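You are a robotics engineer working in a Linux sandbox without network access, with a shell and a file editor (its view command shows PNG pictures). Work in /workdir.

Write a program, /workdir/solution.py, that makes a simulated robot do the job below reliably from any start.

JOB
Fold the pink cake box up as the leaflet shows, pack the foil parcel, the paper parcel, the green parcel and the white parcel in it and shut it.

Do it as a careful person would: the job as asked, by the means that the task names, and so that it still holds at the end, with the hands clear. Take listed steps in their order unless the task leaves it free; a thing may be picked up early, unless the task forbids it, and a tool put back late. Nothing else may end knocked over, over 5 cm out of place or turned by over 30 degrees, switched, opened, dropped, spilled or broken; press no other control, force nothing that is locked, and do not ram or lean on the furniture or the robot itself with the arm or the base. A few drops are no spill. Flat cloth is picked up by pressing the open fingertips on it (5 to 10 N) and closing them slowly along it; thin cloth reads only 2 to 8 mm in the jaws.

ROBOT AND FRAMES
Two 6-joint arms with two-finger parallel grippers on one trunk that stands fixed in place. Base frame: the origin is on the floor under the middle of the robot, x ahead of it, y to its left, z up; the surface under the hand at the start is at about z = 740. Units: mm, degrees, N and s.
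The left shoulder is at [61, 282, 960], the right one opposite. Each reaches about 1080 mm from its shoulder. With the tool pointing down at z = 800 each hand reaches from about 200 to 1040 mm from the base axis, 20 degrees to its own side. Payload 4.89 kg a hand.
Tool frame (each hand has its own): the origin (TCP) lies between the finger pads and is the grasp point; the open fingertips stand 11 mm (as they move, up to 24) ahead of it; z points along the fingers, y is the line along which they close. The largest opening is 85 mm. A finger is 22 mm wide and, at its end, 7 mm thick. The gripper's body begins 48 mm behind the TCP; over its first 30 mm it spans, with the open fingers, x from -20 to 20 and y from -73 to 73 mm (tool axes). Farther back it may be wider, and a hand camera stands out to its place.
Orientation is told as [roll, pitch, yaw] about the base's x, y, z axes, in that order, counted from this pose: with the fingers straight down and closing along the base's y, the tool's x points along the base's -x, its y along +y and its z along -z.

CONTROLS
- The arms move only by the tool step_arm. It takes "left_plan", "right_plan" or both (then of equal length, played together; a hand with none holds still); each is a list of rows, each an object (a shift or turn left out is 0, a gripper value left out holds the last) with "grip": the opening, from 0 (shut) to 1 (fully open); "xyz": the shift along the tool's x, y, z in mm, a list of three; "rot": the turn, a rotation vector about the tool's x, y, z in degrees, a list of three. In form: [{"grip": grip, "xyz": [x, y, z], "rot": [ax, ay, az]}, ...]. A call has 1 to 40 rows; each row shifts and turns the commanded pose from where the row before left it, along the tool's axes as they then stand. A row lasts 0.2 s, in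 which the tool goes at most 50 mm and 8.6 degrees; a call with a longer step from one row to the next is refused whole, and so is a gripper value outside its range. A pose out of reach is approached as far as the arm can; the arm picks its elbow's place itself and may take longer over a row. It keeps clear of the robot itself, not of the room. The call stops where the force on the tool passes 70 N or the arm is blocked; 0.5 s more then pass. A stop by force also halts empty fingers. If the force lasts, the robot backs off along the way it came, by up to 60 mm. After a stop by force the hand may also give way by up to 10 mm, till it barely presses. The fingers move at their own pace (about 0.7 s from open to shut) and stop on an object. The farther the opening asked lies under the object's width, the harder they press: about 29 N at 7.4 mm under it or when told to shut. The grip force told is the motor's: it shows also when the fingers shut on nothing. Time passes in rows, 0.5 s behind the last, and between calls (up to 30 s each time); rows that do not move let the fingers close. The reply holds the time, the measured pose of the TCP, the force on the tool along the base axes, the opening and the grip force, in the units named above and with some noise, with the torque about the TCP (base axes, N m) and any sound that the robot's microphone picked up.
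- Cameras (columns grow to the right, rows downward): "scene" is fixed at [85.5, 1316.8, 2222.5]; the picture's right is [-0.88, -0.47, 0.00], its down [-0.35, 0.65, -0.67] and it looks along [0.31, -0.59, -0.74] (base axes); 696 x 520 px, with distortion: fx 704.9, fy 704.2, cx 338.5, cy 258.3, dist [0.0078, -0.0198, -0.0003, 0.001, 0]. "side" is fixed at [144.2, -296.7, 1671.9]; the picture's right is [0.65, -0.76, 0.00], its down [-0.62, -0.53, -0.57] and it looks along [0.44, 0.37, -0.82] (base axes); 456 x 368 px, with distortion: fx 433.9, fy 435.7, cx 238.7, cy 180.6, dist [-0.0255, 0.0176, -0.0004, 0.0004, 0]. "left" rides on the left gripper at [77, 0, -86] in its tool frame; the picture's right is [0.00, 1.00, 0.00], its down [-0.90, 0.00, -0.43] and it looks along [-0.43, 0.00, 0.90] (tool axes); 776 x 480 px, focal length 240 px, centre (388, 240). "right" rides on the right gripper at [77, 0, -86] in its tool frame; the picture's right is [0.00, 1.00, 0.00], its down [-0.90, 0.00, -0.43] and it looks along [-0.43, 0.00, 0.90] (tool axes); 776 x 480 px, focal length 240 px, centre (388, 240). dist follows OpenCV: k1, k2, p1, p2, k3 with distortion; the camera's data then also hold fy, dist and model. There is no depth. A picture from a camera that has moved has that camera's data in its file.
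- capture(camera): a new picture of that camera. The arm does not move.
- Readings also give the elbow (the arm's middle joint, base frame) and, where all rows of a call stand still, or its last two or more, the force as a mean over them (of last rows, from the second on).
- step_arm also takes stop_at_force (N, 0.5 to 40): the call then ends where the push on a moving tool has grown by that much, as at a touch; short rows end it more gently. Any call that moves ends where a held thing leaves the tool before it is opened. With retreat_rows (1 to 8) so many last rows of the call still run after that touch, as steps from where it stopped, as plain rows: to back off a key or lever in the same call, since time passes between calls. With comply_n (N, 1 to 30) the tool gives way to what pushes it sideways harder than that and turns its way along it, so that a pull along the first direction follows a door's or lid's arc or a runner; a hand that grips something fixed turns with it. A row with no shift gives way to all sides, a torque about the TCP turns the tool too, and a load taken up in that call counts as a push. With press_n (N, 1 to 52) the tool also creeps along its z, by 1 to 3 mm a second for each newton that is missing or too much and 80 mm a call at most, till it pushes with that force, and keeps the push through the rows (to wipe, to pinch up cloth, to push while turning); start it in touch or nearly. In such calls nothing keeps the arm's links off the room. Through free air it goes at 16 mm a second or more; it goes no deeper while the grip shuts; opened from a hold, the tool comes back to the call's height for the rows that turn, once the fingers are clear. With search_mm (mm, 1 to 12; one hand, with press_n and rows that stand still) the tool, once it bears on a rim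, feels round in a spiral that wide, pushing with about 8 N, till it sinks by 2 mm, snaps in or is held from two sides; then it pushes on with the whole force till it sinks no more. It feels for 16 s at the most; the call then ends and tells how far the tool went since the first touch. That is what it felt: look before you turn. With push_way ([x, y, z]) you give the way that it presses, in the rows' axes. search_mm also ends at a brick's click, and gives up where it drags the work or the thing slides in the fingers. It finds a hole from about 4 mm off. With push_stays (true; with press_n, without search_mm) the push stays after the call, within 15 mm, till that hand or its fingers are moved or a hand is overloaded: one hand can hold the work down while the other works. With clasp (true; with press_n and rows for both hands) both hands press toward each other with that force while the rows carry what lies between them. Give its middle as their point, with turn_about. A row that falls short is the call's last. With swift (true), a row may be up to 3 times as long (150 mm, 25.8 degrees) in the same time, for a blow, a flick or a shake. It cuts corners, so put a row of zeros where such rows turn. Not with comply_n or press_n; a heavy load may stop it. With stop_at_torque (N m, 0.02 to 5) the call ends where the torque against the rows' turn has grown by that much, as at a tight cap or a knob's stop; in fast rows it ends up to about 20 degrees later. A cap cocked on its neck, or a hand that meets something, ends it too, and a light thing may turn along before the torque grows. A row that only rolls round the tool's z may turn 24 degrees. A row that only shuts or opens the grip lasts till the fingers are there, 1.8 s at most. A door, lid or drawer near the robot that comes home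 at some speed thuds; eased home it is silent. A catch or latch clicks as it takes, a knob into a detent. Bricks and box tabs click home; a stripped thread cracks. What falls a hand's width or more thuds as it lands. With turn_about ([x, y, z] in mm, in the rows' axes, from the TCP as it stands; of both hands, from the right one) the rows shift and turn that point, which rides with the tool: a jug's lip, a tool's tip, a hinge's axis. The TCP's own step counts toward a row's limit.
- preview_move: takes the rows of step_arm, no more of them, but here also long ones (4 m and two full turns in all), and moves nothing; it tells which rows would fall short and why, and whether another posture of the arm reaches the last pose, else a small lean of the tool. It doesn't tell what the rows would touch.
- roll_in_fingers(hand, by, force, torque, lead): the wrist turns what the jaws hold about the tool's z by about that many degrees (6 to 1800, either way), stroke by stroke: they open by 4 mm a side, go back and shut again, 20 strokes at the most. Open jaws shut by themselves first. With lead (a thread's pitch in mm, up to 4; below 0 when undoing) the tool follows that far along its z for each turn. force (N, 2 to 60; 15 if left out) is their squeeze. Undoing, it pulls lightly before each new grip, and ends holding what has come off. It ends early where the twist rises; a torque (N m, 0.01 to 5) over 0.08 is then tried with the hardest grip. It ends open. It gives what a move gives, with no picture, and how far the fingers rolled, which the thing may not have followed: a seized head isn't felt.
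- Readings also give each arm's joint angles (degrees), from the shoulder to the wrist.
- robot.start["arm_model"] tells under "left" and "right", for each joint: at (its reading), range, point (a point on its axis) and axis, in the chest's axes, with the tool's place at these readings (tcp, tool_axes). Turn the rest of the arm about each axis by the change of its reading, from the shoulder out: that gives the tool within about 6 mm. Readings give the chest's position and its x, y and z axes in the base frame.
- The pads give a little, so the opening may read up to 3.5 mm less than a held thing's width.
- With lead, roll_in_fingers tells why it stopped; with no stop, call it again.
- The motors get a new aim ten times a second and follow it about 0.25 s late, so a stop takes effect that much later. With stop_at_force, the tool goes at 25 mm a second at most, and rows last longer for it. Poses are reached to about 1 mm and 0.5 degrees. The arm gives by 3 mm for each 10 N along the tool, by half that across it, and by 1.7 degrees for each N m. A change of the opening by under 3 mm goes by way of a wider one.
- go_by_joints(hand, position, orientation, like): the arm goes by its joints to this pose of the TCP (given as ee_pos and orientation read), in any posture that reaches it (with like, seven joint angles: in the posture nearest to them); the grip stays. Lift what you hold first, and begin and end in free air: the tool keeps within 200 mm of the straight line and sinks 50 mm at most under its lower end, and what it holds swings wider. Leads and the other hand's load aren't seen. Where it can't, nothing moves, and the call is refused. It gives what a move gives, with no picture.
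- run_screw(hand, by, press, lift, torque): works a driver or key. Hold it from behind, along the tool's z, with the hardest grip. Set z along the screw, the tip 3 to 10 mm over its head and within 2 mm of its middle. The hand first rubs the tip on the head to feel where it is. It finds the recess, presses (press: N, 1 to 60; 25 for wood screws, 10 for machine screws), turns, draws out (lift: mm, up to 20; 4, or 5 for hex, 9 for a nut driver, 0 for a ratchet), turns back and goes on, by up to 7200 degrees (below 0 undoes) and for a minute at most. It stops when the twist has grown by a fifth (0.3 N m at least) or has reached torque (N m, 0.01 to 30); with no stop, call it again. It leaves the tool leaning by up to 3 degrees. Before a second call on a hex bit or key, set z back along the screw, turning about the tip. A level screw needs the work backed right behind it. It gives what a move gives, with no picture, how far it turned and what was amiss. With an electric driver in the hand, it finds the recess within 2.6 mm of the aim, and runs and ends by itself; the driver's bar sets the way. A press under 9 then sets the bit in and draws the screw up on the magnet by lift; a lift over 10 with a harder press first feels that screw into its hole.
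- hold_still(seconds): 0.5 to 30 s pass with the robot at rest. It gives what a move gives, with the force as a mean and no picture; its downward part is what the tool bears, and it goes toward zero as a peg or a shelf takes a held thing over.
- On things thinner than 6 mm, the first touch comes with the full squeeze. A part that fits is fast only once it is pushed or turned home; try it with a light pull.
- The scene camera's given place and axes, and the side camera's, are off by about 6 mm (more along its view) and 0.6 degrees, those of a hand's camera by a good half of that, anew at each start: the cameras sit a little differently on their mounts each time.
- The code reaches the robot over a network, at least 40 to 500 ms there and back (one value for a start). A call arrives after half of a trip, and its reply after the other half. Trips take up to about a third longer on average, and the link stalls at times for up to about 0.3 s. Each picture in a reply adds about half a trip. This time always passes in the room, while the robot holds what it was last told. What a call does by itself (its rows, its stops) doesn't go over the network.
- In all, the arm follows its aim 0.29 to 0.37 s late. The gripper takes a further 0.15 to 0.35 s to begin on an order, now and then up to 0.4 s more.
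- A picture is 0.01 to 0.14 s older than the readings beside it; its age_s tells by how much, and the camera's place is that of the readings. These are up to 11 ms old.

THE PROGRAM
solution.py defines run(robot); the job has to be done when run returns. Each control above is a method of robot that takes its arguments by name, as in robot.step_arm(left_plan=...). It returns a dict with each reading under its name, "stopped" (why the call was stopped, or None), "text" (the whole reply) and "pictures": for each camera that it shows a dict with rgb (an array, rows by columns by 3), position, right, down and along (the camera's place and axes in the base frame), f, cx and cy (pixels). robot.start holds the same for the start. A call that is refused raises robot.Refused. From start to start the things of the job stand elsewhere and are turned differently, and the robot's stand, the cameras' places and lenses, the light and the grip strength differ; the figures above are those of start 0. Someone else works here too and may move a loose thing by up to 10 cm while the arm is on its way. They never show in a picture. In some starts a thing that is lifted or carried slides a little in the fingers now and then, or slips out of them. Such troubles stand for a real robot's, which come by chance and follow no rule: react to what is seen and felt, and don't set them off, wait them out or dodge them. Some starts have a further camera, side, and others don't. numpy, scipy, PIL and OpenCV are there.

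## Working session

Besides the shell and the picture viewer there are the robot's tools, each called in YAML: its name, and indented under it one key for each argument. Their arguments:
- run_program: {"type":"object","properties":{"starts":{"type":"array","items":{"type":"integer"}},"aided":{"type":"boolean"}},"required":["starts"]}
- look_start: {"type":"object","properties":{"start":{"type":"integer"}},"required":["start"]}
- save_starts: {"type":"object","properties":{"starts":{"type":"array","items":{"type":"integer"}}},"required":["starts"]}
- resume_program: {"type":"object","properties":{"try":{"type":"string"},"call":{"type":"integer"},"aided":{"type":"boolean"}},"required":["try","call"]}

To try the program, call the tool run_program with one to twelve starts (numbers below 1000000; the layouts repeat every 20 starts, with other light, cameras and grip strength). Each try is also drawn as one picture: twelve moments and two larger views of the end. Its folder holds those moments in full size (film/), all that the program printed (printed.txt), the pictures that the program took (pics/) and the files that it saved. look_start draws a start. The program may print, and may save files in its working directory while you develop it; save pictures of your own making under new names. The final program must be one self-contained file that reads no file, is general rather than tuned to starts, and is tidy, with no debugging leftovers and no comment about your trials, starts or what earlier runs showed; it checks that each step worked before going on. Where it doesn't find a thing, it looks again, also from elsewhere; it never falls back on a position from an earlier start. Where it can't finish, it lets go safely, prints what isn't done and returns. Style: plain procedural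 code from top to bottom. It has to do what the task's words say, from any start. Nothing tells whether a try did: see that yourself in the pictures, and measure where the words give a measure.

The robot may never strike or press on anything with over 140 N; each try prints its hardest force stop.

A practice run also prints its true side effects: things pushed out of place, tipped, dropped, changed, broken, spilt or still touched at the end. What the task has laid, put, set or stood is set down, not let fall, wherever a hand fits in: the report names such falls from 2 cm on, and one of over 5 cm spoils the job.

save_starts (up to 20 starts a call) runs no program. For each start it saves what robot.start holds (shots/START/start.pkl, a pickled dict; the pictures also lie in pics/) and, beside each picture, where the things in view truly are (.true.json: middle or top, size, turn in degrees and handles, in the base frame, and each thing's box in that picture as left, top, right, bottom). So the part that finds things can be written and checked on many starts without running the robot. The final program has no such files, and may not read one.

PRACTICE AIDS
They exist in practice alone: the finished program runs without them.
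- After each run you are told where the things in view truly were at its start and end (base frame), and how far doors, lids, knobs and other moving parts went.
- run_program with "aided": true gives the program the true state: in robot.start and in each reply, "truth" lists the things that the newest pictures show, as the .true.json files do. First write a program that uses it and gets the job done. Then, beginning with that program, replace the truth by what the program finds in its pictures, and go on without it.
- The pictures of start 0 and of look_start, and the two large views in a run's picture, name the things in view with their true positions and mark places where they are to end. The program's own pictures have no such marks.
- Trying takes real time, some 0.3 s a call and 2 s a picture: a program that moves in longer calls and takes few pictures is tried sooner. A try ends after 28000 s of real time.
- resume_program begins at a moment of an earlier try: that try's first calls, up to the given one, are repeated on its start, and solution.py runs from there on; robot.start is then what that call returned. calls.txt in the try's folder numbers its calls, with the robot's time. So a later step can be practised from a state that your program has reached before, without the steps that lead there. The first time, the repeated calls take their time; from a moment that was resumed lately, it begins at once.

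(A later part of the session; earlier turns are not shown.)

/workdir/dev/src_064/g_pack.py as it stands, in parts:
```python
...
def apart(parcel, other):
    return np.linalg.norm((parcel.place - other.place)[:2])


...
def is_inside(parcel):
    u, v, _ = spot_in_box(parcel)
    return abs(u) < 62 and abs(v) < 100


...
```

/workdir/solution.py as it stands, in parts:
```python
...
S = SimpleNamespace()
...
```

```bash
cd /workdir && cat src/g_pack.py src/h_run.py
```

```text
# ---------------------------------------------------------------- parcels

# A parcel's length and width, and the heights of its bottom and top. One that has slipped may stand on edge or lie on another.
LYING, ON_EDGE, ON_TOP = vec(90, 35, 3, 24), vec(90, 21, 3, 38), vec(90, 35, 24, 45)
ALIKE = {'foil': 'white', 'white': 'foil'}


def outline_contrast(view, place, size, gap=1.5):
    """How well a block at this place stands out, from 0 to 1, by the pixels at a gap inside and outside its outline."""
    corners = [(u * size[0], v * size[1], z) for u in (-0.5, 0.5) for v in (-0.5, 0.5) for z in size[2:]]
    pixels = to_pixels(view, on_table(place, corners))
    hull = pixels[cv2.convexHull(pixels.astype(np.float32), returnPoints=False)[:, 0]]
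    sides = np.roll(hull, -1, axis=0) - hull
    lengths = np.linalg.norm(sides, axis=1)
    points = (hull + sides * np.linspace(0.1, 0.9, 12)[:, None, None]).reshape(-1, 2)
    normals = np.tile(sides[:, ::-1] * (gap, -gap) / lengths[:, None], (12, 1))
    steps = [sample(plane, points + normals) - sample(plane, points - normals) for plane in view.shade]
    contrast = np.tanh(np.abs(steps).max(axis=0) / (0.2 * gap))
    return np.average(contrast * (1 - sample(view.hidden, points, 1)), weights=np.tile(lengths, 12))


def wrapping(view, place, size):
    """Which parcel this is, if any, by how its ends differ from the cream of a label; and that cream, if its own label shows."""
    def colours(along, across):
        patch = np.array([(u, v * size[1], size[3]) for u in along for v in np.linspace(-across, across, 11)])
        return np.array([sample(plane, to_pixels(view, on_table(place, patch))) for plane in view.shade])

    label = colours(range(-20, 21), 0.2)
    cream = np.median(label[:, label[1] >= np.median(label[1])], axis=1)
    labelled = cream[1] - np.percentile(label[1], 5) > 0.12 and -0.06 < cream[1] - cream[2] < 0.34 and abs(cream[0] - cream[1]) < 0.17 and cream[1] > 4.4
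    ends = [colours(along, 0.27) for along in (range(-39, -29), range(30, 40))]
    red, green, blue = np.median(np.hstack(ends), axis=1) - (cream if labelled else S.cream)
    crinkles = np.mean([np.ptp(np.percentile(end[1], (10, 90))) for end in ends])
    hues = np.diff(np.hstack(ends), axis=0)
    name = 'unknown' if labelled else None
    if np.ptp(np.percentile(hues, (15, 85), axis=1), axis=0).max() < 0.16:
        if green - red > 0.12 and green - blue > 0.05:
            name = 'green'
        elif red - green > 0.1 and green - blue > 0.1:
            name = 'paper'
        elif abs(red - green) < 0.12 and green - blue < 0.02 and green > -0.9:
            name = 'foil' if crinkles + max(0, -green) * (0.5 if labelled else 0.2) > 0.15 else 'white'
    return name, cream if labelled else None


def block_guesses(view, middle, span, size):
    """Where within a span of a point four edges show that would fit a block's top: (how well, place)."""
    def side_pair(edges, blur, apart, axis):
        edges = cv2.dilate(cv2.blur(edges, blur), np.ones((3, 3)))
        return np.roll(edges, int(apart / 4), axis) * np.roll(edges, -int(apart / 4), axis)

    ticks = np.arange(-span - 50, span + 50, 2.0)
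    grid = np.stack(np.meshgrid(ticks, ticks, size[3], indexing='ij'), axis=-1)[:, :, 0]
    guesses = []
    for angle in range(0, 180, 6):
        points = on_table((*middle[:2], angle), grid)
        pixels = to_pixels(view, points).astype(np.float32)
        shown = cv2.remap(view.hidden, pixels, None, cv2.INTER_NEAREST, borderValue=1) == 0
        top = np.array([cv2.remap(plane, pixels, None, cv2.INTER_LINEAR) for plane in view.shade])
        ends, flanks = (np.tanh(np.abs(change).max(axis=0) / 0.12) * shown for change in np.gradient(top, axis=(1, 2)))
        fit = (side_pair(flanks, (1, 40), size[1], 1) * side_pair(ends, (int(size[1] * 0.4), 1), size[0], 0)) ** 0.25
        best = (fit > 0.5) & (fit == cv2.dilate(fit, np.ones((11, 11)))) & (np.linalg.norm(grid[..., :2], axis=2) < span)
        guesses += [(fit[i, j], vec(*points[i, j, :2], angle)) for i, j in np.argwhere(best)]
    return guesses


def fit_blocks(view, middle, span, sizes):
    """The likeliest guesses for blocks of these sizes, each drawn onto its outline. That may be a few per cent smaller or larger."""
    def misfit(at):
        scale = 1 + np.clip(at[3], -6, 4) / 100
        return -outline_contrast(view, at[:3], size * (scale, scale, 1, 1))

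    guesses = [(fit - 0.1 * (size is ON_EDGE), place, size) for size in sizes for fit, place in block_guesses(view, middle, span, size)]
    tried, blocks = [], []
    for _, place, size in sorted(guesses, key=lambda guess: -guess[0]):
        if len(tried) < 14 and all(np.linalg.norm((place - other)[:2]) > 22 for other in tried):
            tried.append(place)
            first = np.r_[place, 0]
            fit = minimize(misfit, first, method='Nelder-Mead', options={'initial_simplex': np.r_[[first], first - 3 * np.eye(4)], 'xatol': 0.2, 'fatol': 1})
            name, cream = wrapping(view, fit.x[:3], size)
            merit = -fit.fun - (0.15 if name in ('paper', 'green') else 0.25) * (cream is None) - 0.1 * (name == 'unknown') - 0.1 * (size is ON_TOP)
            blocks.append(SimpleNamespace(name=name, place=fit.x[:3], size=size, merit=merit, cream=cream))
    return blocks


def find_parcels(view, middle, span, close=False):
    """The parcels that show within a span of a point, the clearest first. Only a close picture tells one that lies on another."""
    blocks = fit_blocks(view, middle, span, [LYING, ON_EDGE]) + fit_blocks(view, middle, span, [ON_TOP] * close)
    found = []
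    for block in sorted(blocks, key=lambda block: -block.merit):
        if block.name and block.merit > 0.5 and not any(overlap(block, other) for other in found):
            found.append(block)
    if found and found[0].merit > 0.9:
        S.cream = found[0].cream
    return found


def overlap(parcel, other):
    spine = [(u, 0, 0) for u in range(-28, 29, 7)]
    return np.linalg.norm(on_table(parcel.place, spine)[:, None] - on_table(other.place, spine), axis=2).min() < 22


def apart(parcel, other):
    return np.linalg.norm((parcel.place - other.place)[:2])


def lengthwise(parcel):
    return vec(cos(parcel.place[2]), sin(parcel.place[2]), 0)


def spot_in_box(parcel):
    """Its u, v and angle."""
    return np.r_[in_frame(S.place, (*parcel.place[:2], 0))[:2], wrap(parcel.place[2] - S.place[2], 180)]


def is_inside(parcel):
    u, v, _ = spot_in_box(parcel)
    return abs(u) < 62 and abs(v) < 100


def look_into_box():
    """Notes the box's place and the spots of the parcels in it."""
    look(['lid'])
    x, y, _ = on_table(S.place, (-10, 0, 0))
    parcels = find_parcels(view_from('right', x, y, 310, S.place[2]), S.place, 110)
    S.packed = [spot_in_box(parcel) for parcel in parcels if is_inside(parcel)]


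def packed_between(low, high):
    return [spot for spot in S.packed if low < spot[1] < high]


def over_parcel(parcel, height, opening=None):
    """The hand with its fingertips at a height over a parcel's bottom. In the box it keeps off the side walls, and leans from them."""
    u, v, _ = spot_in_box(parcel)
    lean = 0
    if is_inside(parcel):
        limit = 82.5 - parcel.size[1] / 2
        lean = np.interp(v, [-limit, 32 - limit, limit - 32, limit], [17, 0, 0, -17]) * (parcel.size is not ON_TOP)
        v = np.clip(v, -limit, limit) + lean * height / 140
    yaw = wrap(parcel.place[2] - 30, 180) + 30 - S.place[2]
    return pose((u, v, parcel.size[2] + height), tool(yaw, 0, lean), opening, ahead=19)


def hover_over(name, stowed):
    """Finds a parcel, and holds the open hand over it till a close picture shows it lying there.

    Foil and white paper can pass for each other, from afar above all; the foil parcel is stowed on the left."""
    def find(view, middle, span, names, below=None):
        parcels = find_parcels(view, middle, span, close=bool(below))
        for parcel in parcels:
            if below and parcel.name == 'unknown' and apart(parcel, below) < 15:
                parcel.name = below.name
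        loose = [parcel for parcel in parcels if all(np.linalg.norm((spot_in_box(parcel) - spot)[:2]) > 15 for spot in stowed if spot[1] > 0)]
        return sorted((parcel for parcel in loose if parcel.name in names), key=lambda parcel: 0.1 * (parcel.name != name) - parcel.merit)

    def close_look(parcel, names):
        for _ in range(3):
            reach('right', over_parcel(parcel, 110, 85), 200)
            seen = min(find(snap('right'), parcel.place, 120, names, parcel), key=lambda seen: apart(seen, parcel), default=None)
            if not seen or apart(seen, parcel) < 15 and seen.merit > 0.65:
                return seen
            parcel = seen

    alike = [name, ALIKE.get(name)]
    lookouts = [(530, -150, 0), (560, -260, 90), (400, -200, 0), (640, -120, 0)]
    lookouts.insert(0 if len(S.packed) > len(stowed) else 2, (*on_table(S.place, (0, -70, 0))[:2], 90))
    for count, (x, y, yaw) in enumerate(lookouts):
        view = view_from('right', x, y, 400, yaw)
        for parcel in find(view, to_plane(view, vec(388, 165)[None], TABLE)[0], 270, alike)[:3]:
            parcel = close_look(parcel, [name] if name == 'foil' and count < 2 else alike)
            if parcel:
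                return parcel
    raise Trouble(f'the {name} parcel was not found')


def holds(parcel):
    return -3 < opening_of('right') - parcel.size[1] < 5


def is_centred(parcel):
    """Whether the jaws hold the parcel by its middle: its outline shows no better farther along its length."""
    view, shifts = snap('right'), np.arange(-46, 47, 2)
    contrasts = np.array([outline_contrast(view, parcel.place + lengthwise(parcel) * shift, parcel.size, 6) for shift in shifts])
    return contrasts[abs(shifts) <= 8].max() > contrasts.max() - 0.07


def lower_to(lowest):
    """Tells whether the parcel in the jaws came all the way down."""
    move('right', [lowest], speed=1.5, stop_at_force=3, carrying=True)
    return tip_of('right')[2] < 20


def release(opening):
    """Opens the jaws and draws them out, slowly while they are between parcels."""
    grip('right', opening)
    move('right', [lifted(S.aim['right'], height) for height in (34, 38, 42, 46, 50, 140)], speed=20)


def shove(parcel, toward):
    """A shut finger pushes a parcel lengthwise, the way nearer to a direction, as far as the tray's rim. Tells which way."""
    def behind(distance, height):
        position, axes, _ = over_parcel(parcel, height + 2)
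        return position - way * distance, axes, 0

    way = lengthwise(parcel) * np.copysign(1, lengthwise(parcel) @ toward)
    reach('right', behind(65, 55), 140, speed=25)
    if not move('right', [behind(65, 14)], speed=5, stop_at_force=4):
        move('right', [behind(22, 14)], speed=3, stop_at_force=2)
    move('right', [lifted(S.aim['right'], 140)], speed=20)
    return way


def make_way(parcel):
    """Pushes a parcel and the neighbour that lies in the fingers' way past each other."""
    fingers = on_table(parcel.place, [(0, v, 0) for v in (-30, 30)])
    for other in find_parcels(snap('right'), parcel.place, 120, True):
        gap = np.max(np.abs(in_frame(other.place, fingers) / other.size[:3])[:, :2], axis=1).min()
        if apart(other, parcel) > 8 and gap < 0.7:
            shove(other, -shove(parcel, (parcel.place - other.place) * (1, 1, 0)))
            return


def slide_box_aside(distance):
    """Leaves the hand room round a parcel that has fallen beside the box."""
    travel({})
    S.station = S.place + (0, distance, 0)
    carry_to_station()
    let_go()
    look(['lid'])


def grasp(parcel):
    """Tells whether the jaws have shut on the parcel's middle. If not, they come up again."""
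    width = parcel.size[1]
    move('right', [over_parcel(parcel, 45, width + 16)], speed=20)
    if move('right', [over_parcel(parcel, 8)], speed=5, stop_at_force=4) and tip_of('right')[2] > parcel.size[2] + 13:
        # A finger has landed on a neighbour. If the parcel leans on that, the closing jaws tip it off.
        move('right', [backed(S.aim['right'], 4, opening) for opening in np.arange(width + 16, 15, -5)])
    else:
        grip('right', width - 5)
        if holds(parcel) and is_centred(parcel):
            return True
    release(width + 16)
    return False


def take(name, stowed):
    """Grips a parcel. If that fails though the parcel has not been moved, something is in the fingers' way."""
    missed = None
    for _ in range(7):
        parcel = hover_over(name, stowed)
        v = spot_in_box(parcel)[1]
        if not is_inside(parcel) and -180 < v < -80:
            slide_box_aside(v + 200)
        elif missed and apart(parcel, missed) < 6:
            make_way(parcel)
            missed = None
        elif grasp(parcel):
            return parcel
        else:
            missed = parcel
    raise Trouble('the fingers did not get round the parcel')


def pack(name, seat, stowed):
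    """Carries a parcel in over the front part of the side wall, clear of the lid's wing, and sets it down at v = seat."""
    def in_box(u, v, height):
        return pose((u, v, height), tool(), ahead=22)

    parcel, S.set_down = take(name, stowed), None
    way = [over_parcel(parcel, 95), in_box(-12, -170, 95), in_box(-5, seat, 93)]
    try:
        move('right', [over_parcel(parcel, 45)], speed=10, carrying=True)
        move('right', way + [in_box(2, seat, 38)], speed=30, carrying=True)
        if not lower_to(in_box(4, seat, 0)):
            raise Trouble('the parcel came down on something')
    except Trouble:
        if holds(parcel):
            u, v, _ = tip_of('right')
            way_back = way[::-1] if abs(u) < 66 and abs(v) < 160 else way[:1]
            move('right', [lifted(S.aim['right'], 115), *way_back, over_parcel(parcel, 30)], speed=25)
            lower_to(over_parcel(parcel, 0))
            release(parcel.size[1] + 7)
        raise
    release(opening_of('right') + 4)
    S.set_down = name


def finger_into_box(u, v):
    reach('right', pose((u, v, 35), tool(), 0), 140, speed=25)
    if move('right', [pose((u, v, 6), tool())], speed=5, stop_at_force=4):
        raise Trouble('the fingers came down on something')


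def spread_pair():
    """Opening fingers push the first two parcels out toward the side walls, leaving room there for the lid's wings."""
    u, v, _ = np.mean(S.packed, axis=0) if len(S.packed) == 2 else (4, 0, 0)
    finger_into_box(u, v)
    move('right', [pose((u, np.interp(opening, [0, 77], [v, 1.5]), 6), tool(), opening, tips(opening)) for opening in range(7, 78, 5)])
    move('right', [pose((u, 1.5, 12), tool(), 68, 15), pose((u, 1.5, 130), tool())], speed=20)


def nudge_third():
    """A shut finger pushes the third parcel up to the first, to make room for the last."""
    u, v, _ = packed_between(-50, 30)[0]
    finger_into_box(u, v - 35)
    move('right', [pose((u, 7.5, 6), tool())], speed=3, stop_at_force=8)
    move('right', [pose((u, 2, 10), tool()), pose((u, 2, 140), tool())], speed=20)


# ---------------------------------------------------------------- the job

def astray():
    """How far the box is from where the hands work on it. With the lid half over it, it stays where it is."""
    return 0 if S.station is None or lid_slope() > 110 else np.linalg.norm((S.place - S.station) * (1, 1, 2))


def carry_to_station():
    if S.locked:
        carry_by_side_wall(max(S.locked), S.station)
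    else:
        carry_by_front_wall(S.station, False)


def insist(what, is_done, act, check):
    """Acts, clears the hands and checks by a look, till the thing is seen to be done. A box that has strayed is first fetched back."""
    leeway = 45
    for _ in range(6):
        if is_done():
            return
        try:
            if astray() > leeway:
                carry_to_station()
            else:
                act()
        except Trouble as trouble:
            print(f'While trying to {what}: {trouble}')
            leeway = 25
        let_go()
        try:
            check()
        except Trouble as trouble:
            raise GiveUp(f'{what}: {trouble}')
    if not is_done():
        raise GiveUp(what)


def fold(what, least, act, *also_moved):
    """A folding step: it is done when the creases named stand at their least angles."""
    insist(what, lambda: all(S.folds[name] >= angle for name, angle in least.items()), act, lambda: look([*least, *also_moved]))


def bring_to(wish, *hand_spots):
    S.station = free_place(vec(*wish), footprint(*hand_spots))
    insist('move the box to where the hands can work on it', lambda: astray() < 16, carry_to_station, look)


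def fold_end_walls():
    insist('slide the blank clear', lambda: overhang() < 0 and S.cover is None, slide_blank, survey)
    fold('lift the front wall', {'front wall': 45}, lift_front_wall)
    goal = free_place(vec(480, 240, -20), footprint((212, -205)))
    fold('fold the front wall', {'front wall': 79}, lambda: carry_by_front_wall(goal, True))
    bring_to(goal, (212, -205))
    fold('lift the right wing', {'right wing': 17}, lift_wing)
    fold('fold the back wall', {'back wall': 78}, fold_back_wall, 'lid', 'right wing')


def fold_sides():
    bring_to((510, 280, 0), (-8, -270), (-8, 280), (110, -220), (110, 230))
    for s, side in HAND.items():
        fold(f'fold in the {side} ears', {f'{side} front ear': EAR_IN, f'{side} back ear': EAR_IN}, lambda: fold_ears(s))
    for s, side in HAND.items():
        fold(f'raise the {side} wall', {f'{side} outer wall': 40}, lambda: raise_outer_wall(s))
    lock_side(-1)
    bring_to((520, 200, 0), (0, -150), (0, 260))
    lock_side(1)


def lock_side(s):
    wall = f'{HAND[s]} outer wall'
    insist(f'lock the {HAND[s]} wall', lambda: s in S.locked and S.folds[wall] > 75, lambda: roll_inner_wall(s), lambda: look([wall]))


def fold_lid_parts():
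    bring_to((465, 162, 10))
    for s in (-1, 1):
        fold(f'fold the {HAND[s]} wing', {f'{HAND[s]} wing': 84}, lambda: fold_wing(s), 'lid')
    fold('fold the tuck flap', {'flap': 50}, fold_flap, 'lid')


def stow(name, seat):
    """A parcel that has slipped into the box does not count: it is taken up again and set down."""
    def is_stowed():
        return S.set_down == name and any(abs(spot[2]) < 20 for spot in packed_between(seat - 18, seat + 18))

    stowed, station = S.packed, S.station
    insist(f'pack the {name} parcel', is_stowed, lambda: pack(name, seat, stowed), look_into_box)
    S.station = station


def pack_parcels():
    """Each parcel is set down near the middle, where the jaws have room, and then pushed aside."""
    stow('foil', 35)
    stow('paper', -35)
    insist('make room in the box', lambda: not packed_between(-62, 62), spread_pair, look_into_box)
    stow('green', 8)
    insist('make room in the box', lambda: not packed_between(-50, 30), nudge_third, look_into_box)
    stow('white', -16)


def run(robot):
    S.robot, S.reply, S.pressing, S.station = robot, robot.start, set(), None
    S.clicks, S.locked = 0, set()
    S.packed, S.set_down, S.cream = [], None, np.log([205, 195, 162])
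    S.aim = {hand: measured(hand) for hand in HAND.values()}
    S.doubt = {hand: np.diag([1, 1, 1, 0.1, 0.1, 0.1]) for hand in HAND.values()}
    S.mount = {hand: np.zeros(6) for hand in HAND.values()}
    S.place, S.folds, S.seen_folds = np.zeros(3), dict.fromkeys(PANELS, 0.0), dict.fromkeys(PANELS, 0.0)
    try:
        survey()
        fold_end_walls()
        fold_sides()
        fold_lid_parts()
        pack_parcels()
        fold('shut the lid', {'lid': 85}, shut_lid)
        print('The box is folded, packed and shut.')
    except (GiveUp, Trouble) as reason:
        print(f'Not done, nor what follows it: {reason}')
        let_go()
        with contextlib.suppress(Trouble):
            travel({})
```

```bash
cd /workdir && diff -r dev/src_060 src | head -300
```

```text
diff -r dev/src_060/e_look.py src/e_look.py
67a68,70
>     if lid_slope() > 160:
>         # Only from low at the side does a lid that is ajar look unlike a shut one.
>         views.append(view_from('right', x - 45, y - 195, 270, 0))
diff -r dev/src_060/g_pack.py src/g_pack.py
70c70,74
<     """The likeliest guesses for blocks of these sizes, each drawn onto its outline."""
---
>     """The likeliest guesses for blocks of these sizes, each drawn onto its outline. That may be a few per cent smaller or larger."""
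>     def misfit(at):
>         scale = 1 + np.clip(at[3], -6, 4) / 100
>         return -outline_contrast(view, at[:3], size * (scale, scale, 1, 1))
> 
76,80c80,84
<             fit = minimize(lambda at: -outline_contrast(view, at, size), place, method='Nelder-Mead',
<                            options={'initial_simplex': place + 3 * np.r_[[np.zeros(3)], np.eye(3)], 'xatol': 0.2, 'fatol': 1})
<             name, cream = wrapping(view, fit.x, size)
<             merit = -fit.fun - 0.25 * (cream is None) - 0.1 * (name == 'unknown') - 0.1 * (size is ON_TOP)
<             blocks.append(SimpleNamespace(name=name, place=fit.x, size=size, merit=merit, cream=cream))
---
>             first = np.r_[place, 0]
>             fit = minimize(misfit, first, method='Nelder-Mead', options={'initial_simplex': np.r_[[first], first - 3 * np.eye(4)], 'xatol': 0.2, 'fatol': 1})
>             name, cream = wrapping(view, fit.x[:3], size)
>             merit = -fit.fun - (0.15 if name in ('paper', 'green') else 0.25) * (cream is None) - 0.1 * (name == 'unknown') - 0.1 * (size is ON_TOP)
>             blocks.append(SimpleNamespace(name=name, place=fit.x[:3], size=size, merit=merit, cream=cream))
113a118,122
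> def is_inside(parcel):
>     u, v, _ = spot_in_box(parcel)
>     return abs(u) < 62 and abs(v) < 100
> 
> 
118,119c127,128
<     spots = map(spot_in_box, find_parcels(view_from('right', x, y, 310, S.place[2]), S.place, 110))
<     S.packed = [spot for spot in spots if abs(spot[0]) < 55 and abs(spot[1]) < 90]
---
>     parcels = find_parcels(view_from('right', x, y, 310, S.place[2]), S.place, 110)
>     S.packed = [spot_in_box(parcel) for parcel in parcels if is_inside(parcel)]
127c136,144
<     return vec(*parcel.place[:2], TABLE + parcel.size[2] + height + 19), tool(wrap(parcel.place[2] - 30, 180) + 30), opening
---
>     """The hand with its fingertips at a height over a parcel's bottom. In the box it keeps off the side walls, and leans from them."""
>     u, v, _ = spot_in_box(parcel)
>     lean = 0
>     if is_inside(parcel):
>         limit = 82.5 - parcel.size[1] / 2
>         lean = np.interp(v, [-limit, 32 - limit, limit - 32, limit], [17, 0, 0, -17]) * (parcel.size is not ON_TOP)
>         v = np.clip(v, -limit, limit) + lean * height / 140
>     yaw = wrap(parcel.place[2] - 30, 180) + 30 - S.place[2]
>     return pose((u, v, parcel.size[2] + height), tool(yaw, 0, lean), opening, ahead=19)
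131c148
<     """Finds a parcel, other than those stowed, and holds the open hand over it till a close picture shows it lying there.
---
>     """Finds a parcel, and holds the open hand over it till a close picture shows it lying there.
133,136c150,156
<     Foil and white paper can pass for each other, from afar above all."""
<     def find(view, middle, span, names, close=False):
<         parcels = find_parcels(view, middle, span, close)
<         loose = [parcel for parcel in parcels if all(np.linalg.norm((spot_in_box(parcel) - spot)[:2]) > 15 for spot in stowed)]
---
>     Foil and white paper can pass for each other, from afar above all; the foil parcel is stowed on the left."""
>     def find(view, middle, span, names, below=None):
>         parcels = find_parcels(view, middle, span, close=bool(below))
>         for parcel in parcels:
>             if below and parcel.name == 'unknown' and apart(parcel, below) < 15:
>                 parcel.name = below.name
>         loose = [parcel for parcel in parcels if all(np.linalg.norm((spot_in_box(parcel) - spot)[:2]) > 15 for spot in stowed if spot[1] > 0)]
142c162
<             seen = min(find(snap('right'), parcel.place, 120, names, True), key=lambda seen: apart(seen, parcel), default=None)
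---
>             seen = min(find(snap('right'), parcel.place, 120, names, parcel), key=lambda seen: apart(seen, parcel), default=None)
159,162c179,187
< def off_centre(parcel):
<     """How far along its length the parcel lies from the middle of the jaws that have shut on it."""
<     view = snap('right')
<     return max(range(-46, 47, 2), key=lambda shift: outline_contrast(view, parcel.place + lengthwise(parcel) * shift, parcel.size, 6))
---
> def holds(parcel):
>     return -3 < opening_of('right') - parcel.size[1] < 5
> 
> 
> def is_centred(parcel):
>     """Whether the jaws hold the parcel by its middle: its outline shows no better farther along its length."""
>     view, shifts = snap('right'), np.arange(-46, 47, 2)
>     contrasts = np.array([outline_contrast(view, parcel.place + lengthwise(parcel) * shift, parcel.size, 6) for shift in shifts])
>     return contrasts[abs(shifts) <= 8].max() > contrasts.max() - 0.07
200a226,234
> def slide_box_aside(distance):
>     """Leaves the hand room round a parcel that has fallen beside the box."""
>     travel({})
>     S.station = S.place + (0, distance, 0)
>     carry_to_station()
>     let_go()
>     look(['lid'])
> 
> 
210c244
<         if abs(opening_of('right') - width) < 3 and abs(off_centre(parcel)) <= 8:
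---
>         if holds(parcel) and is_centred(parcel):
219c253
<     for _ in range(6):
---
>     for _ in range(7):
221c255,258
<         if missed and apart(parcel, missed) < 6:
---
>         v = spot_in_box(parcel)[1]
>         if not is_inside(parcel) and -180 < v < -80:
>             slide_box_aside(v + 200)
>         elif missed and apart(parcel, missed) < 6:
237d273
<     width = parcel.size[1]
245c281
<         if abs(opening_of('right') - width) < 3:
---
>         if holds(parcel):
250c286
<             release(width + 5)
---
>             release(parcel.size[1] + 7)
diff -r dev/src_060/h_run.py src/h_run.py
88c88
<     stowed = S.packed
---
>     stowed, station = S.packed, S.station
89a90
>     S.station = station
```

```bash
cd /workdir && python3 - <<'E'
p='src/g_pack.py'
s=open(p).read()
old="""            if below and parcel.name == 'unknown' and apart(parcel, below) < 15:
                parcel.name = below.name
"""
new="""            if parcel.name == 'unknown' and below and apart(parcel, below) < 15:
                parcel.name = below.name
            elif parcel.name == 'unknown' and S.packed and not stowed and is_inside(parcel):
                parcel.name = name
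"""
assert old in s
open(p,'w').write(s.replace(old,new))
E
./mk final && python3 -m py_compile solution.py && python3 -m pyflakes solution.py 2>&1 | head; wc solution.py; grep -n "open(\|truth\|imwrite\|pickle\|print(" solution.py; cp -r src dev/src_065
```

```text
python3.13: No module named pyflakes
 1433  8546 65601 solution.py
308:                print(f'While letting go: {trouble}')
496:def footprint(*hand_spots):
516:    points = footprint()
650:    points = footprint()
1339:            print(f'While trying to {what}: {trouble}')
1356:    S.station = free_place(vec(*wish), footprint(*hand_spots))
1363:    goal = free_place(vec(480, 240, -20), footprint((212, -205)))
1428:        print('The box is folded, packed and shut.')
1430:        print(f'Not done, nor what follows it: {reason}')
```

run_program:
  starts: [180,181,182,183,184,185,186,187,188,189,190,191]

```text
start 180: the program ran to its end; ended at 1436 s after 462 calls; force stops 0; side effects: none; picture: runs/065_start180/film.png
truly, at the start (base frame, mm): pink cake box middle [616.0, 230.0, 741.0], turned -99.0 degrees; foil parcel middle [575.0, -90.0, 754.0], turned 163.0 degrees; pink cake box inside top [620.0, 230.0, 742.0], turned -99.0 degrees; paper parcel middle [559.0, -150.0, 754.0], turned 162.0 degrees; green parcel middle [542.0, -210.0, 754.0], turned 161.0 degrees; white parcel middle [526.0, -270.0, 754.0], turned 160.0 degrees; pink cake box front wall middle [519.0, 245.0, 741.0], turned to 0.0 degrees (shut 90.0, open 0.0); serving tray middle [550.0, -180.0, 745.0], turned 162.0 degrees; blue dish cloth middle [740.0, -497.0, 759.0], its own corners [[835.0, -558.0, 743.0], [788.0, -466.0, 742.0], [703.0, -406.0, 741.0], [699.0, -608.0, 742.0]], 26%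 lying open; pink cake box left front ear middle [540.0, 377.0, 741.0], turned to -0.0 degrees (shut 90.0, open 0.0); pink cake box left outer wall middle [637.0, 367.0, 741.0], turned to 0.0 degrees (shut 90.0, open 0.0); red tea towel middle [508.0, -502.0, 758.0], its own corners [[500.0, -603.0, 741.0], [449.0, -489.0, 743.0], [468.0, -403.0, 745.0], [614.0, -494.0, 741.0]], 21% lying open; pink cake box back wall middle [713.0, 216.0, 741.0], turned to -0.0 degrees (shut 90.0, open 0.0); pink cake box right front ear middle [500.0, 114.0, 741.0], turned to -0.0 degrees (shut 90.0, open 0.0); pink cake box right outer wall middle [595.0, 94.0, 741.0], turned to 0.0 degrees (shut 90.0, open 0.0); pink cake box left wall top middle [642.0, 401.0, 741.0], turned to 0.0 degrees (shut 90.0, open 0.0)
truly, at the end (base frame, mm): pink cake box middle [467.0, 160.0, 741.0], turned -79.0 degrees; foil parcel middle [454.0, 229.0, 752.0], turned -167.0 degrees; pink cake box inside top [471.0, 160.0, 742.0], turned -79.0 degrees; paper parcel middle [483.0, 92.0, 752.0], turned -170.0 degrees; green parcel middle [462.0, 195.0, 752.0], turned -167.0 degrees; white parcel middle [474.0, 143.0, 752.0], turned -169.0 degrees; serving tray middle [550.0, -180.0, 745.0], turned 162.0 degrees; pink cake box right wall top middle [486.0, 58.0, 805.0], turned to 81.1 degrees (shut 90.0, open 0.0); pink cake box right front ear middle [448.0, 51.0, 774.0], turned to 89.6 degrees (shut 90.0, open 0.0); pink cake box right lid wing middle [484.0, 63.0, 778.0], turned to 89.1 degrees (shut 90.0, open 0.0); pink cake box right outer wall middle [487.0, 55.0, 773.0], turned to 89.6 degrees (shut 90.0, open 0.0); pink cake box right inner wall middle [486.0, 61.0, 774.0], turned to 98.2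 degrees (shut 90.0, open 0.0); pink cake box right back ear middle [521.0, 64.0, 771.0], turned to 89.6 degrees (shut 90.0, open 0.0)
truly, parts that move: pink cake box front wall turns from 90 (shut) to 0 (open) degrees: 0 at the start, 0 to 148.9 on the way, 84.6 at the end; pink cake box left front ear turns from 90 (shut) to 0 (open) degrees: -0 at the start, -19.1 to 139.7 on the way, 89.6 at the end; pink cake box left outer wall turns from 90 (shut) to 0 (open) degrees: 0 at the start, -0.1 to 90.4 on the way, 89.6 at the end; pink cake box back wall turns from 90 (shut) to 0 (open) degrees: -0 at the start, -0.1 to 157.1 on the way, 91.2 at the end; pink cake box right front ear turns from 90 (shut) to 0 (open) degrees: -0 at the start, -19.1 to 140.9 on the way, 89.6 at the end; pink cake box right outer wall turns from 90 (shut) to 0 (open) degrees: 0 at the start, -0.2 to 90.4 on the way, 89.6 at the end; pink cake box left wall top turns from 90 (shut) to 0 (open) degrees: 0 at the start, -0.6 to 90 on the way, 85.9 at the end; pink cake box right inner wall turns from 90 (shut) to 0 (open) degrees: 0 at the start, 0 to 126.4 on the way, 98.2 at the end
The box is folded, packed and shut.

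start 181: the program ran to its end; ended at 1592 s after 520 calls; force stops 0; side effects: none; picture: runs/065_start181/film.png
truly, at the start (base frame, mm): pink cake box middle [466.0, 247.0, 741.0], turned -35.0 degrees; foil parcel middle [748.0, -115.0, 754.0], turned 95.0 degrees; pink cake box inside top [468.0, 251.0, 742.0], turned -35.0 degrees; paper parcel middle [687.0, -122.0, 754.0], turned 94.0 degrees; green parcel middle [625.0, -129.0, 754.0], turned 93.0 degrees; white parcel middle [564.0, -136.0, 754.0], turned 92.0 degrees; serving tray middle [656.0, -125.0, 745.0], turned 94.0 degrees; pink cake box back wall middle [523.0, 327.0, 741.0], turned to -0.0 degrees (shut 90.0, open 0.0); pink cake box right outer wall middle [579.0, 167.0, 741.0], turned to 0.0 degrees (shut 90.0, open 0.0); pink cake box front wall middle [409.0, 168.0, 741.0], turned to 0.0 degrees (shut 90.0, open 0.0); pink cake box right back ear middle [631.0, 249.0, 741.0], turned to 0.0 degrees (shut 90.0, open 0.0); pink cake box right wall top middle [606.0, 147.0, 741.0], turned to 0.0 degrees (shut 90.0, open 0.0); pink cake box right front ear middle [518.0, 91.0, 741.0], turned to -0.0 degrees (shut 90.0, open 0.0); pink cake box left outer wall middle [354.0, 327.0, 741.0], turned to 0.0 degrees (shut 90.0, open 0.0); pink cake box right inner wall middle [634.0, 128.0, 741.0], turned to 0.0 degrees (shut 90.0, open 0.0); pink cake box lid middle [579.0, 406.0, 741.0], turned to 0.0 degrees (shut 90.0, open 0.0)
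truly, at the end (base frame, mm): pink cake box middle [446.0, 145.0, 741.0], turned -79.0 degrees; foil parcel middle [437.0, 215.0, 752.0], turned 13.0 degrees; pink cake box inside top [450.0, 146.0, 742.0], turned -79.0 degrees; paper parcel middle [466.0, 75.0, 752.0], turned 11.0 degrees; green parcel middle [445.0, 180.0, 752.0], turned 12.0 degrees; white parcel middle [456.0, 129.0, 752.0], turned 12.0 degrees; pink cake box right wall top middle [467.0, 43.0, 805.0], turned to 82.9 degrees (shut 90.0, open 0.0); pink cake box right front ear middle [430.0, 36.0, 772.0], turned to 89.6 degrees (shut 90.0, open 0.0); pink cake box right lid wing middle [464.0, 49.0, 778.0], turned to 89.3 degrees (shut 90.0, open 0.0); pink cake box right outer wall middle [467.0, 41.0, 773.0], turned to 89.6 degrees (shut 90.0, open 0.0); pink cake box right inner wall middle [466.0, 46.0, 774.0], turned to 96.4 degrees (shut 90.0, open 0.0); pink cake box right back ear middle [502.0, 51.0, 771.0], turned to 89.6 degrees (shut 90.0, open 0.0); serving tray middle [656.0, -125.0, 745.0], turned 94.0 degrees; pink cake box lid middle [446.0, 145.0, 803.0], turned to 90.6 degrees (shut 90.0, open 0.0)
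truly, parts that move: pink cake box back wall turns from 90 (shut) to 0 (open) degrees: -0 at the start, -0.1 to 154.9 on the way, 91.2 at the end; pink cake box right outer wall turns from 90 (shut) to 0 (open) degrees: 0 at the start, -0.4 to 90.4 on the way, 89.6 at the end; pink cake box front wall turns from 90 (shut) to 0 (open) degrees: 0 at the start, 0 to 148.9 on the way, 89.2 at the end; pink cake box right back ear turns from 90 (shut) to 0 (open) degrees: 0 at the start, -48.2 to 137.9 on the way, 89.6 at the end; pink cake box right wall top turns from 90 (shut) to 0 (open) degrees: 0 at the start, -0.5 to 89.2 on the way, 82.9 at the end; pink cake box right front ear turns from 90 (shut) to 0 (open) degrees: -0 at the start, -19.1 to 141.4 on the way, 89.6 at the end; pink cake box left outer wall turns from 90 (shut) to 0 (open) degrees: 0 at the start, -0.1 to 90.4 on the way, 89.6 at the end; pink cake box right inner wall turns from 90 (shut) to 0 (open) degrees: 0 at the start, 0 to 125.9 on the way, 96.4 at the end
The box is folded, packed and shut.

start 182: the program ran to its end; ended at 1748 s after 520 calls; force stops 0; side effects: none; picture: runs/065_start182/film.png
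truly, at the start (base frame, mm): pink cake box middle [435.0, 213.0, 741.0], turned -115.0 degrees; foil parcel middle [418.0, -214.0, 754.0], turned -55.0 degrees; pink cake box inside top [439.0, 211.0, 742.0], turned -115.0 degrees; paper parcel middle [468.0, -176.0, 754.0], turned -56.0 degrees; green parcel middle [518.0, -139.0, 754.0], turned -57.0 degrees; white parcel middle [567.0, -102.0, 754.0], turned -58.0 degrees; pink cake box left back ear middle [579.0, 292.0, 741.0], turned to 0.0 degrees (shut 90.0, open 0.0); pink cake box left outer wall middle [494.0, 338.0, 741.0], turned to 0.0 degrees (shut 90.0, open 0.0); pink cake box back wall middle [524.0, 171.0, 741.0], turned to -0.0 degrees (shut 90.0, open 0.0); pink cake box left wall top middle [508.0, 369.0, 741.0], turned to 0.0 degrees (shut 90.0, open 0.0); pink cake box left lid wing middle [665.0, 239.0, 741.0], turned to 0.0 degrees (shut 90.0, open 0.0); pink cake box left inner wall middle [523.0, 399.0, 741.0], turned to 0.0 degrees (shut 90.0, open 0.0); pink cake box lid middle [612.0, 130.0, 741.0], turned to 0.0 degrees (shut 90.0, open 0.0); serving tray middle [493.0, -158.0, 745.0], turned -56.0 degrees; pink cake box left front ear middle [404.0, 374.0, 741.0], turned to -0.0 degrees (shut 90.0, open 0.0); pink cake box front wall middle [347.0, 254.0, 741.0], turned to 0.0 degrees (shut 90.0, open 0.0)
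truly, at the end (base frame, mm): pink cake box middle [458.0, 152.0, 741.0], turned -78.0 degrees; foil parcel middle [446.0, 225.0, 752.0], turned 14.0 degrees; pink cake box inside top [462.0, 153.0, 742.0], turned -78.0 degrees; paper parcel middle [478.0, 80.0, 752.0], turned 12.0 degrees; green parcel middle [453.0, 189.0, 752.0], turned 13.0 degrees; white parcel middle [465.0, 135.0, 752.0], turned 12.0 degrees; serving tray middle [493.0, -159.0, 745.0], turned -55.0 degrees; pink cake box right wall top middle [480.0, 50.0, 805.0], turned to 82.4 degrees (shut 90.0, open 0.0); pink cake box right front ear middle [441.0, 42.0, 774.0], turned to 89.6 degrees (shut 90.0, open 0.0); pink cake box right outer wall middle [480.0, 48.0, 773.0], turned to 89.6 degrees (shut 90.0, open 0.0); pink cake box right lid wing middle [477.0, 56.0, 778.0], turned to 90.0 degrees (shut 90.0, open 0.0); pink cake box right inner wall middle [479.0, 53.0, 774.0], turned to 97.0 degrees (shut 90.0, open 0.0); pink cake box right back ear middle [515.0, 58.0, 771.0], turned to 89.6 degrees (shut 90.0, open 0.0); pink cake box lid middle [458.0, 152.0, 803.0], turned to 90.6 degrees (shut 90.0, open 0.0)
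truly, parts that move: pink cake box left back ear turns from 90 (shut) to 0 (open) degrees: 0 at the start, -28.7 to 140.4 on the way, 89.6 at the end; pink cake box left outer wall turns from 90 (shut) to 0 (open) degrees: 0 at the start, -0.1 to 90.5 on the way, 89.6 at the end; pink cake box back wall turns from 90 (shut) to 0 (open) degrees: -0 at the start, -0.1 to 156.1 on the way, 91.2 at the end; pink cake box left wall top turns from 90 (shut) to 0 (open) degrees: 0 at the start, -0.6 to 89.3 on the way, 85.2 at the end; pink cake box left lid wing turns from 90 (shut) to 0 (open) degrees: 0 at the start, 0 to 150.8 on the way, 90 at the end; pink cake box left inner wall turns from 90 (shut) to 0 (open) degrees: 0 at the start, 0 to 130.7 on the way, 93.9 at the end; pink cake box lid turns from 90 (shut) to 0 (open) degrees: 0 at the start, -54.5 to 90.6 on the way, 90.6 at the end; pink cake box left front ear turns from 90 (shut) to 0 (open) degrees: -0 at the start, -19.8 to 142.6 on the way, 89.6 at the end
While trying to pack the paper parcel: the right hand was stopped: stopped in row 8 (right hand): the held thing left the tool; the commanded pose is now the measured one
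The box is folded, packed and shut.

start 183: the program ran to its end; ended at 1464 s after 468 calls; force stops 0; side effects: none; picture: runs/065_start183/film.png
truly, at the start (base frame, mm): pink cake box middle [491.0, 273.0, 741.0], turned -84.0 degrees; foil parcel middle [670.0, -20.0, 754.0], turned 171.0 degrees; pink cake box inside top [495.0, 274.0, 742.0], turned -84.0 degrees; paper parcel middle [662.0, -82.0, 754.0], turned 170.0 degrees; green parcel middle [655.0, -143.0, 754.0], turned 169.0 degrees; white parcel middle [648.0, -205.0, 754.0], turned 168.0 degrees; serving tray middle [658.0, -112.0, 745.0], turned 170.0 degrees; pink cake box lid middle [684.0, 295.0, 741.0], turned to 0.0 degrees (shut 90.0, open 0.0); pink cake box tuck flap middle [778.0, 305.0, 741.0], turned to -0.0 degrees (shut 90.0, open 0.0); pink cake box back wall middle [588.0, 284.0, 741.0], turned to -0.0 degrees (shut 90.0, open 0.0); pink cake box right lid wing middle [700.0, 174.0, 741.0], turned to 0.0 degrees (shut 90.0, open 0.0); pink cake box left lid wing middle [673.0, 416.0, 741.0], turned to 0.0 degrees (shut 90.0, open 0.0); pink cake box right inner wall middle [513.0, 69.0, 741.0], turned to 0.0 degrees (shut 90.0, open 0.0); pink cake box right back ear middle [601.0, 152.0, 741.0], turned to 0.0 degrees (shut 90.0, open 0.0); pink cake box left back ear middle [572.0, 416.0, 741.0], turned to 0.0 degrees (shut 90.0, open 0.0); pink cake box right wall top middle [510.0, 102.0, 741.0], turned to 0.0 degrees (shut 90.0, open 0.0)
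truly, at the end (base frame, mm): pink cake box middle [454.0, 149.0, 741.0], turned -79.0 degrees; foil parcel middle [440.0, 220.0, 752.0], turned -168.0 degrees; pink cake box inside top [458.0, 150.0, 742.0], turned -79.0 degrees; paper parcel middle [470.0, 74.0, 752.0], turned -170.0 degrees; green parcel middle [448.0, 185.0, 752.0], turned -168.0 degrees; white parcel middle [461.0, 131.0, 752.0], turned -169.0 degrees; pink cake box right wall top middle [474.0, 47.0, 805.0], turned to 85.3 degrees (shut 90.0, open 0.0); pink cake box right front ear middle [435.0, 40.0, 774.0], turned to 89.6 degrees (shut 90.0, open 0.0); pink cake box right outer wall middle [474.0, 45.0, 773.0], turned to 89.6 degrees (shut 90.0, open 0.0); pink cake box right lid wing middle [471.0, 53.0, 778.0], turned to 90.4 degrees (shut 90.0, open 0.0); pink cake box right inner wall middle [473.0, 50.0, 774.0], turned to 94.1 degrees (shut 90.0, open 0.0); pink cake box right back ear middle [509.0, 54.0, 771.0], turned to 89.6 degrees (shut 90.0, open 0.0); serving tray middle [658.0, -112.0, 745.0], turned 170.0 degrees; red tea towel middle [458.0, -452.0, 758.0], its own corners [[450.0, -553.0, 741.0], [399.0, -440.0, 743.0], [418.0, -353.0, 745.0], [564.0, -444.0, 741.0]], 21% lying open; pink cake box lid middle [454.0, 149.0, 803.0], turned to 90.6 degrees (shut 90.0, open 0.0)
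truly, parts that move: pink cake box lid turns from 90 (shut) to 0 (open) degrees: 0 at the start, -54.5 to 90.6 on the way, 90.6 at the end; pink cake box tuck flap turns from 90 (shut) to 0 (open) degrees: -0 at the start, -22.9 to 115 on the way, 88.9 at the end; pink cake box back wall turns from 90 (shut) to 0 (open) degrees: -0 at the start, -0.1 to 156.4 on the way, 91.2 at the end; pink cake box right lid wing turns from 90 (shut) to 0 (open) degrees: 0 at the start, 0 to 151.6 on the way, 90.4 at the end; pink cake box left lid wing turns from 90 (shut) to 0 (open) degrees: 0 at the start, 0 to 147.4 on the way, 89.1 at the end; pink cake box right inner wall turns from 90 (shut) to 0 (open) degrees: 0 at the start, 0 to 124 on the way, 94.1 at the end; pink cake box right back ear turns from 90 (shut) to 0 (open) degrees: 0 at the start, -54 to 138 on the way, 89.6 at the end; pink cake box left back ear turns from 90 (shut) to 0 (open) degrees: 0 at the start, -29.3 to 139.1 on the way, 89.6 at the end
The box is folded, packed and shut.

start 184: the program ran to its end; ended at 1521 s after 467 calls; force stops 0; side effects: none; picture: runs/065_start184/film.png
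truly, at the start (base frame, mm): pink cake box middle [575.0, 193.0, 741.0], turned -113.0 degrees; foil parcel middle [546.0, -113.0, 754.0], turned -142.0 degrees; pink cake box inside top [579.0, 192.0, 742.0], turned -113.0 degrees; paper parcel middle [586.0, -160.0, 754.0], turned -143.0 degrees; green parcel middle [626.0, -208.0, 754.0], turned -144.0 degrees; white parcel middle [665.0, -255.0, 754.0], turned -145.0 degrees; blue dish cloth middle [690.0, -497.0, 759.0], its own corners [[785.0, -558.0, 743.0], [738.0, -466.0, 742.0], [653.0, -406.0, 741.0], [649.0, -608.0, 742.0]], 26% lying open; pink cake box left outer wall middle [630.0, 320.0, 741.0], turned to 0.0 degrees (shut 90.0, open 0.0); pink cake box left wall top middle [644.0, 351.0, 741.0], turned to 0.0 degrees (shut 90.0, open 0.0); pink cake box left back ear middle [717.0, 277.0, 741.0], turned to 0.0 degrees (shut 90.0, open 0.0); pink cake box left inner wall middle [657.0, 382.0, 741.0], turned to 0.0 degrees (shut 90.0, open 0.0); serving tray middle [605.0, -184.0, 745.0], turned -143.0 degrees; pink cake box left front ear middle [540.0, 354.0, 741.0], turned to -0.0 degrees (shut 90.0, open 0.0); pink cake box back wall middle [665.0, 154.0, 741.0], turned to -0.0 degrees (shut 90.0, open 0.0); pink cake box front wall middle [486.0, 232.0, 741.0], turned to 0.0 degrees (shut 90.0, open 0.0); pink cake box left lid wing middle [805.0, 227.0, 741.0], turned to 0.0 degrees (shut 90.0, open 0.0)
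truly, at the end (base frame, mm): pink cake box middle [455.0, 151.0, 741.0], turned -79.0 degrees; foil parcel middle [443.0, 222.0, 752.0], turned -169.0 degrees; pink cake box inside top [459.0, 152.0, 742.0], turned -79.0 degrees; paper parcel middle [471.0, 79.0, 752.0], turned -170.0 degrees; green parcel middle [451.0, 187.0, 752.0], turned -168.0 degrees; white parcel middle [462.0, 134.0, 752.0], turned -169.0 degrees; pink cake box right wall top middle [474.0, 49.0, 805.0], turned to 86.0 degrees (shut 90.0, open 0.0); pink cake box right front ear middle [436.0, 42.0, 774.0], turned to 89.6 degrees (shut 90.0, open 0.0); serving tray middle [605.0, -184.0, 745.0], turned -143.0 degrees; pink cake box right lid wing middle [472.0, 55.0, 778.0], turned to 89.1 degrees (shut 90.0, open 0.0); pink cake box right outer wall middle [475.0, 47.0, 773.0], turned to 89.6 degrees (shut 90.0, open 0.0); pink cake box right inner wall middle [474.0, 52.0, 774.0], turned to 93.3 degrees (shut 90.0, open 0.0); pink cake box right back ear middle [509.0, 56.0, 771.0], turned to 89.6 degrees (shut 90.0, open 0.0); pink cake box lid middle [455.0, 151.0, 803.0], turned to 90.6 degrees (shut 90.0, open 0.0)
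truly, parts that move: pink cake box left outer wall turns from 90 (shut) to 0 (open) degrees: 0 at the start, -0.1 to 90.4 on the way, 89.5 at the end; pink cake box left wall top turns from 90 (shut) to 0 (open) degrees: 0 at the start, -0.7 to 91.7 on the way, 88.4 at the end; pink cake box left back ear turns from 90 (shut) to 0 (open) degrees: 0 at the start, -32 to 139.1 on the way, 89.6 at the end; pink cake box left inner wall turns from 90 (shut) to 0 (open) degrees: 0 at the start, 0 to 130.9 on the way, 90.9 at the end; pink cake box left front ear turns from 90 (shut) to 0 (open) degrees: -0 at the start, -18.7 to 141.5 on the way, 89.6 at the end; pink cake box back wall turns from 90 (shut) to 0 (open) degrees: -0 at the start, -0.1 to 157.5 on the way, 91.2 at the end; pink cake box front wall turns from 90 (shut) to 0 (open) degrees: 0 at the start, 0 to 148.7 on the way, 84.9 at the end; pink cake box left lid wing turns from 90 (shut) to 0 (open) degrees: 0 at the start, 0 to 145.5 on the way, 89.1 at the end
The box is folded, packed and shut.

start 185: the program ran to its end; ended at 1573 s after 465 calls; force stops 0; side effects: none; picture: runs/065_start185/film.png
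truly, at the start (base frame, mm): pink cake box middle [451.0, 199.0, 741.0], turned -91.0 degrees; foil parcel middle [746.0, -232.0, 754.0], turned 65.0 degrees; pink cake box inside top [455.0, 199.0, 742.0], turned -91.0 degrees; paper parcel middle [689.0, -208.0, 754.0], turned 64.0 degrees; green parcel middle [632.0, -183.0, 754.0], turned 63.0 degrees; white parcel middle [575.0, -158.0, 754.0], turned 62.0 degrees; pink cake box lid middle [646.0, 196.0, 741.0], turned to 0.0 degrees (shut 90.0, open 0.0); pink cake box back wall middle [549.0, 198.0, 741.0], turned to -0.0 degrees (shut 90.0, open 0.0); pink cake box right lid wing middle [646.0, 74.0, 741.0], turned to 0.0 degrees (shut 90.0, open 0.0); pink cake box tuck flap middle [740.0, 194.0, 741.0], turned to -0.0 degrees (shut 90.0, open 0.0); pink cake box left lid wing middle [650.0, 318.0, 741.0], turned to 0.0 degrees (shut 90.0, open 0.0); pink cake box right back ear middle [546.0, 65.0, 741.0], turned to 0.0 degrees (shut 90.0, open 0.0); pink cake box left back ear middle [550.0, 331.0, 741.0], turned to 0.0 degrees (shut 90.0, open 0.0); blue dish cloth middle [640.0, -497.0, 759.0], its own corners [[735.0, -558.0, 743.0], [688.0, -466.0, 742.0], [603.0, -406.0, 741.0], [599.0, -608.0, 742.0]], 26% lying open; pink cake box right outer wall middle [449.0, 61.0, 741.0], turned to 0.0 degrees (shut 90.0, open 0.0); serving tray middle [660.0, -195.0, 745.0], turned 64.0 degrees
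truly, at the end (base frame, mm): pink cake box middle [456.0, 149.0, 741.0], turned -77.0 degrees; foil parcel middle [442.0, 218.0, 752.0], turned 14.0 degrees; pink cake box inside top [460.0, 150.0, 742.0], turned -77.0 degrees; paper parcel middle [476.0, 80.0, 752.0], turned 11.0 degrees; green parcel middle [452.0, 184.0, 752.0], turned 14.0 degrees; white parcel middle [464.0, 132.0, 752.0], turned 13.0 degrees; pink cake box right wall top middle [478.0, 48.0, 805.0], turned to 81.8 degrees (shut 90.0, open 0.0); pink cake box right front ear middle [440.0, 39.0, 774.0], turned to 89.6 degrees (shut 90.0, open 0.0); pink cake box right lid wing middle [476.0, 53.0, 778.0], turned to 89.5 degrees (shut 90.0, open 0.0); pink cake box right outer wall middle [479.0, 46.0, 773.0], turned to 89.6 degrees (shut 90.0, open 0.0); pink cake box right inner wall middle [478.0, 51.0, 774.0], turned to 97.5 degrees (shut 90.0, open 0.0); pink cake box right back ear middle [513.0, 56.0, 771.0], turned to 89.6 degrees (shut 90.0, open 0.0); serving tray middle [660.0, -195.0, 745.0], turned 64.0 degrees; pink cake box lid middle [456.0, 149.0, 803.0], turned to 90.6 degrees (shut 90.0, open 0.0)
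truly, parts that move: pink cake box lid turns from 90 (shut) to 0 (open) degrees: 0 at the start, -54.1 to 90.6 on the way, 90.6 at the end; pink cake box back wall turns from 90 (shut) to 0 (open) degrees: -0 at the start, -0.1 to 156.3 on the way, 91.2 at the end; pink cake box right lid wing turns from 90 (shut) to 0 (open) degrees: 0 at the start, 0 to 150.3 on the way, 89.5 at the end; pink cake box tuck flap turns from 90 (shut) to 0 (open) degrees: -0 at the start, -23.3 to 118.2 on the way, 88.9 at the end; pink cake box left lid wing turns from 90 (shut) to 0 (open) degrees: 0 at the start, 0 to 150.9 on the way, 90 at the end; pink cake box right back ear turns from 90 (shut) to 0 (open) degrees: 0 at the start, -53.6 to 136.7 on the way, 89.6 at the end; pink cake box left back ear turns from 90 (shut) to 0 (open) degrees: 0 at the start, -29.1 to 139.3 on the way, 89.6 at the end; pink cake box right outer wall turns from 90 (shut) to 0 (open) degrees: 0 at the start, -0.3 to 91.3 on the way, 89.6 at the end
The box is folded, packed and shut.

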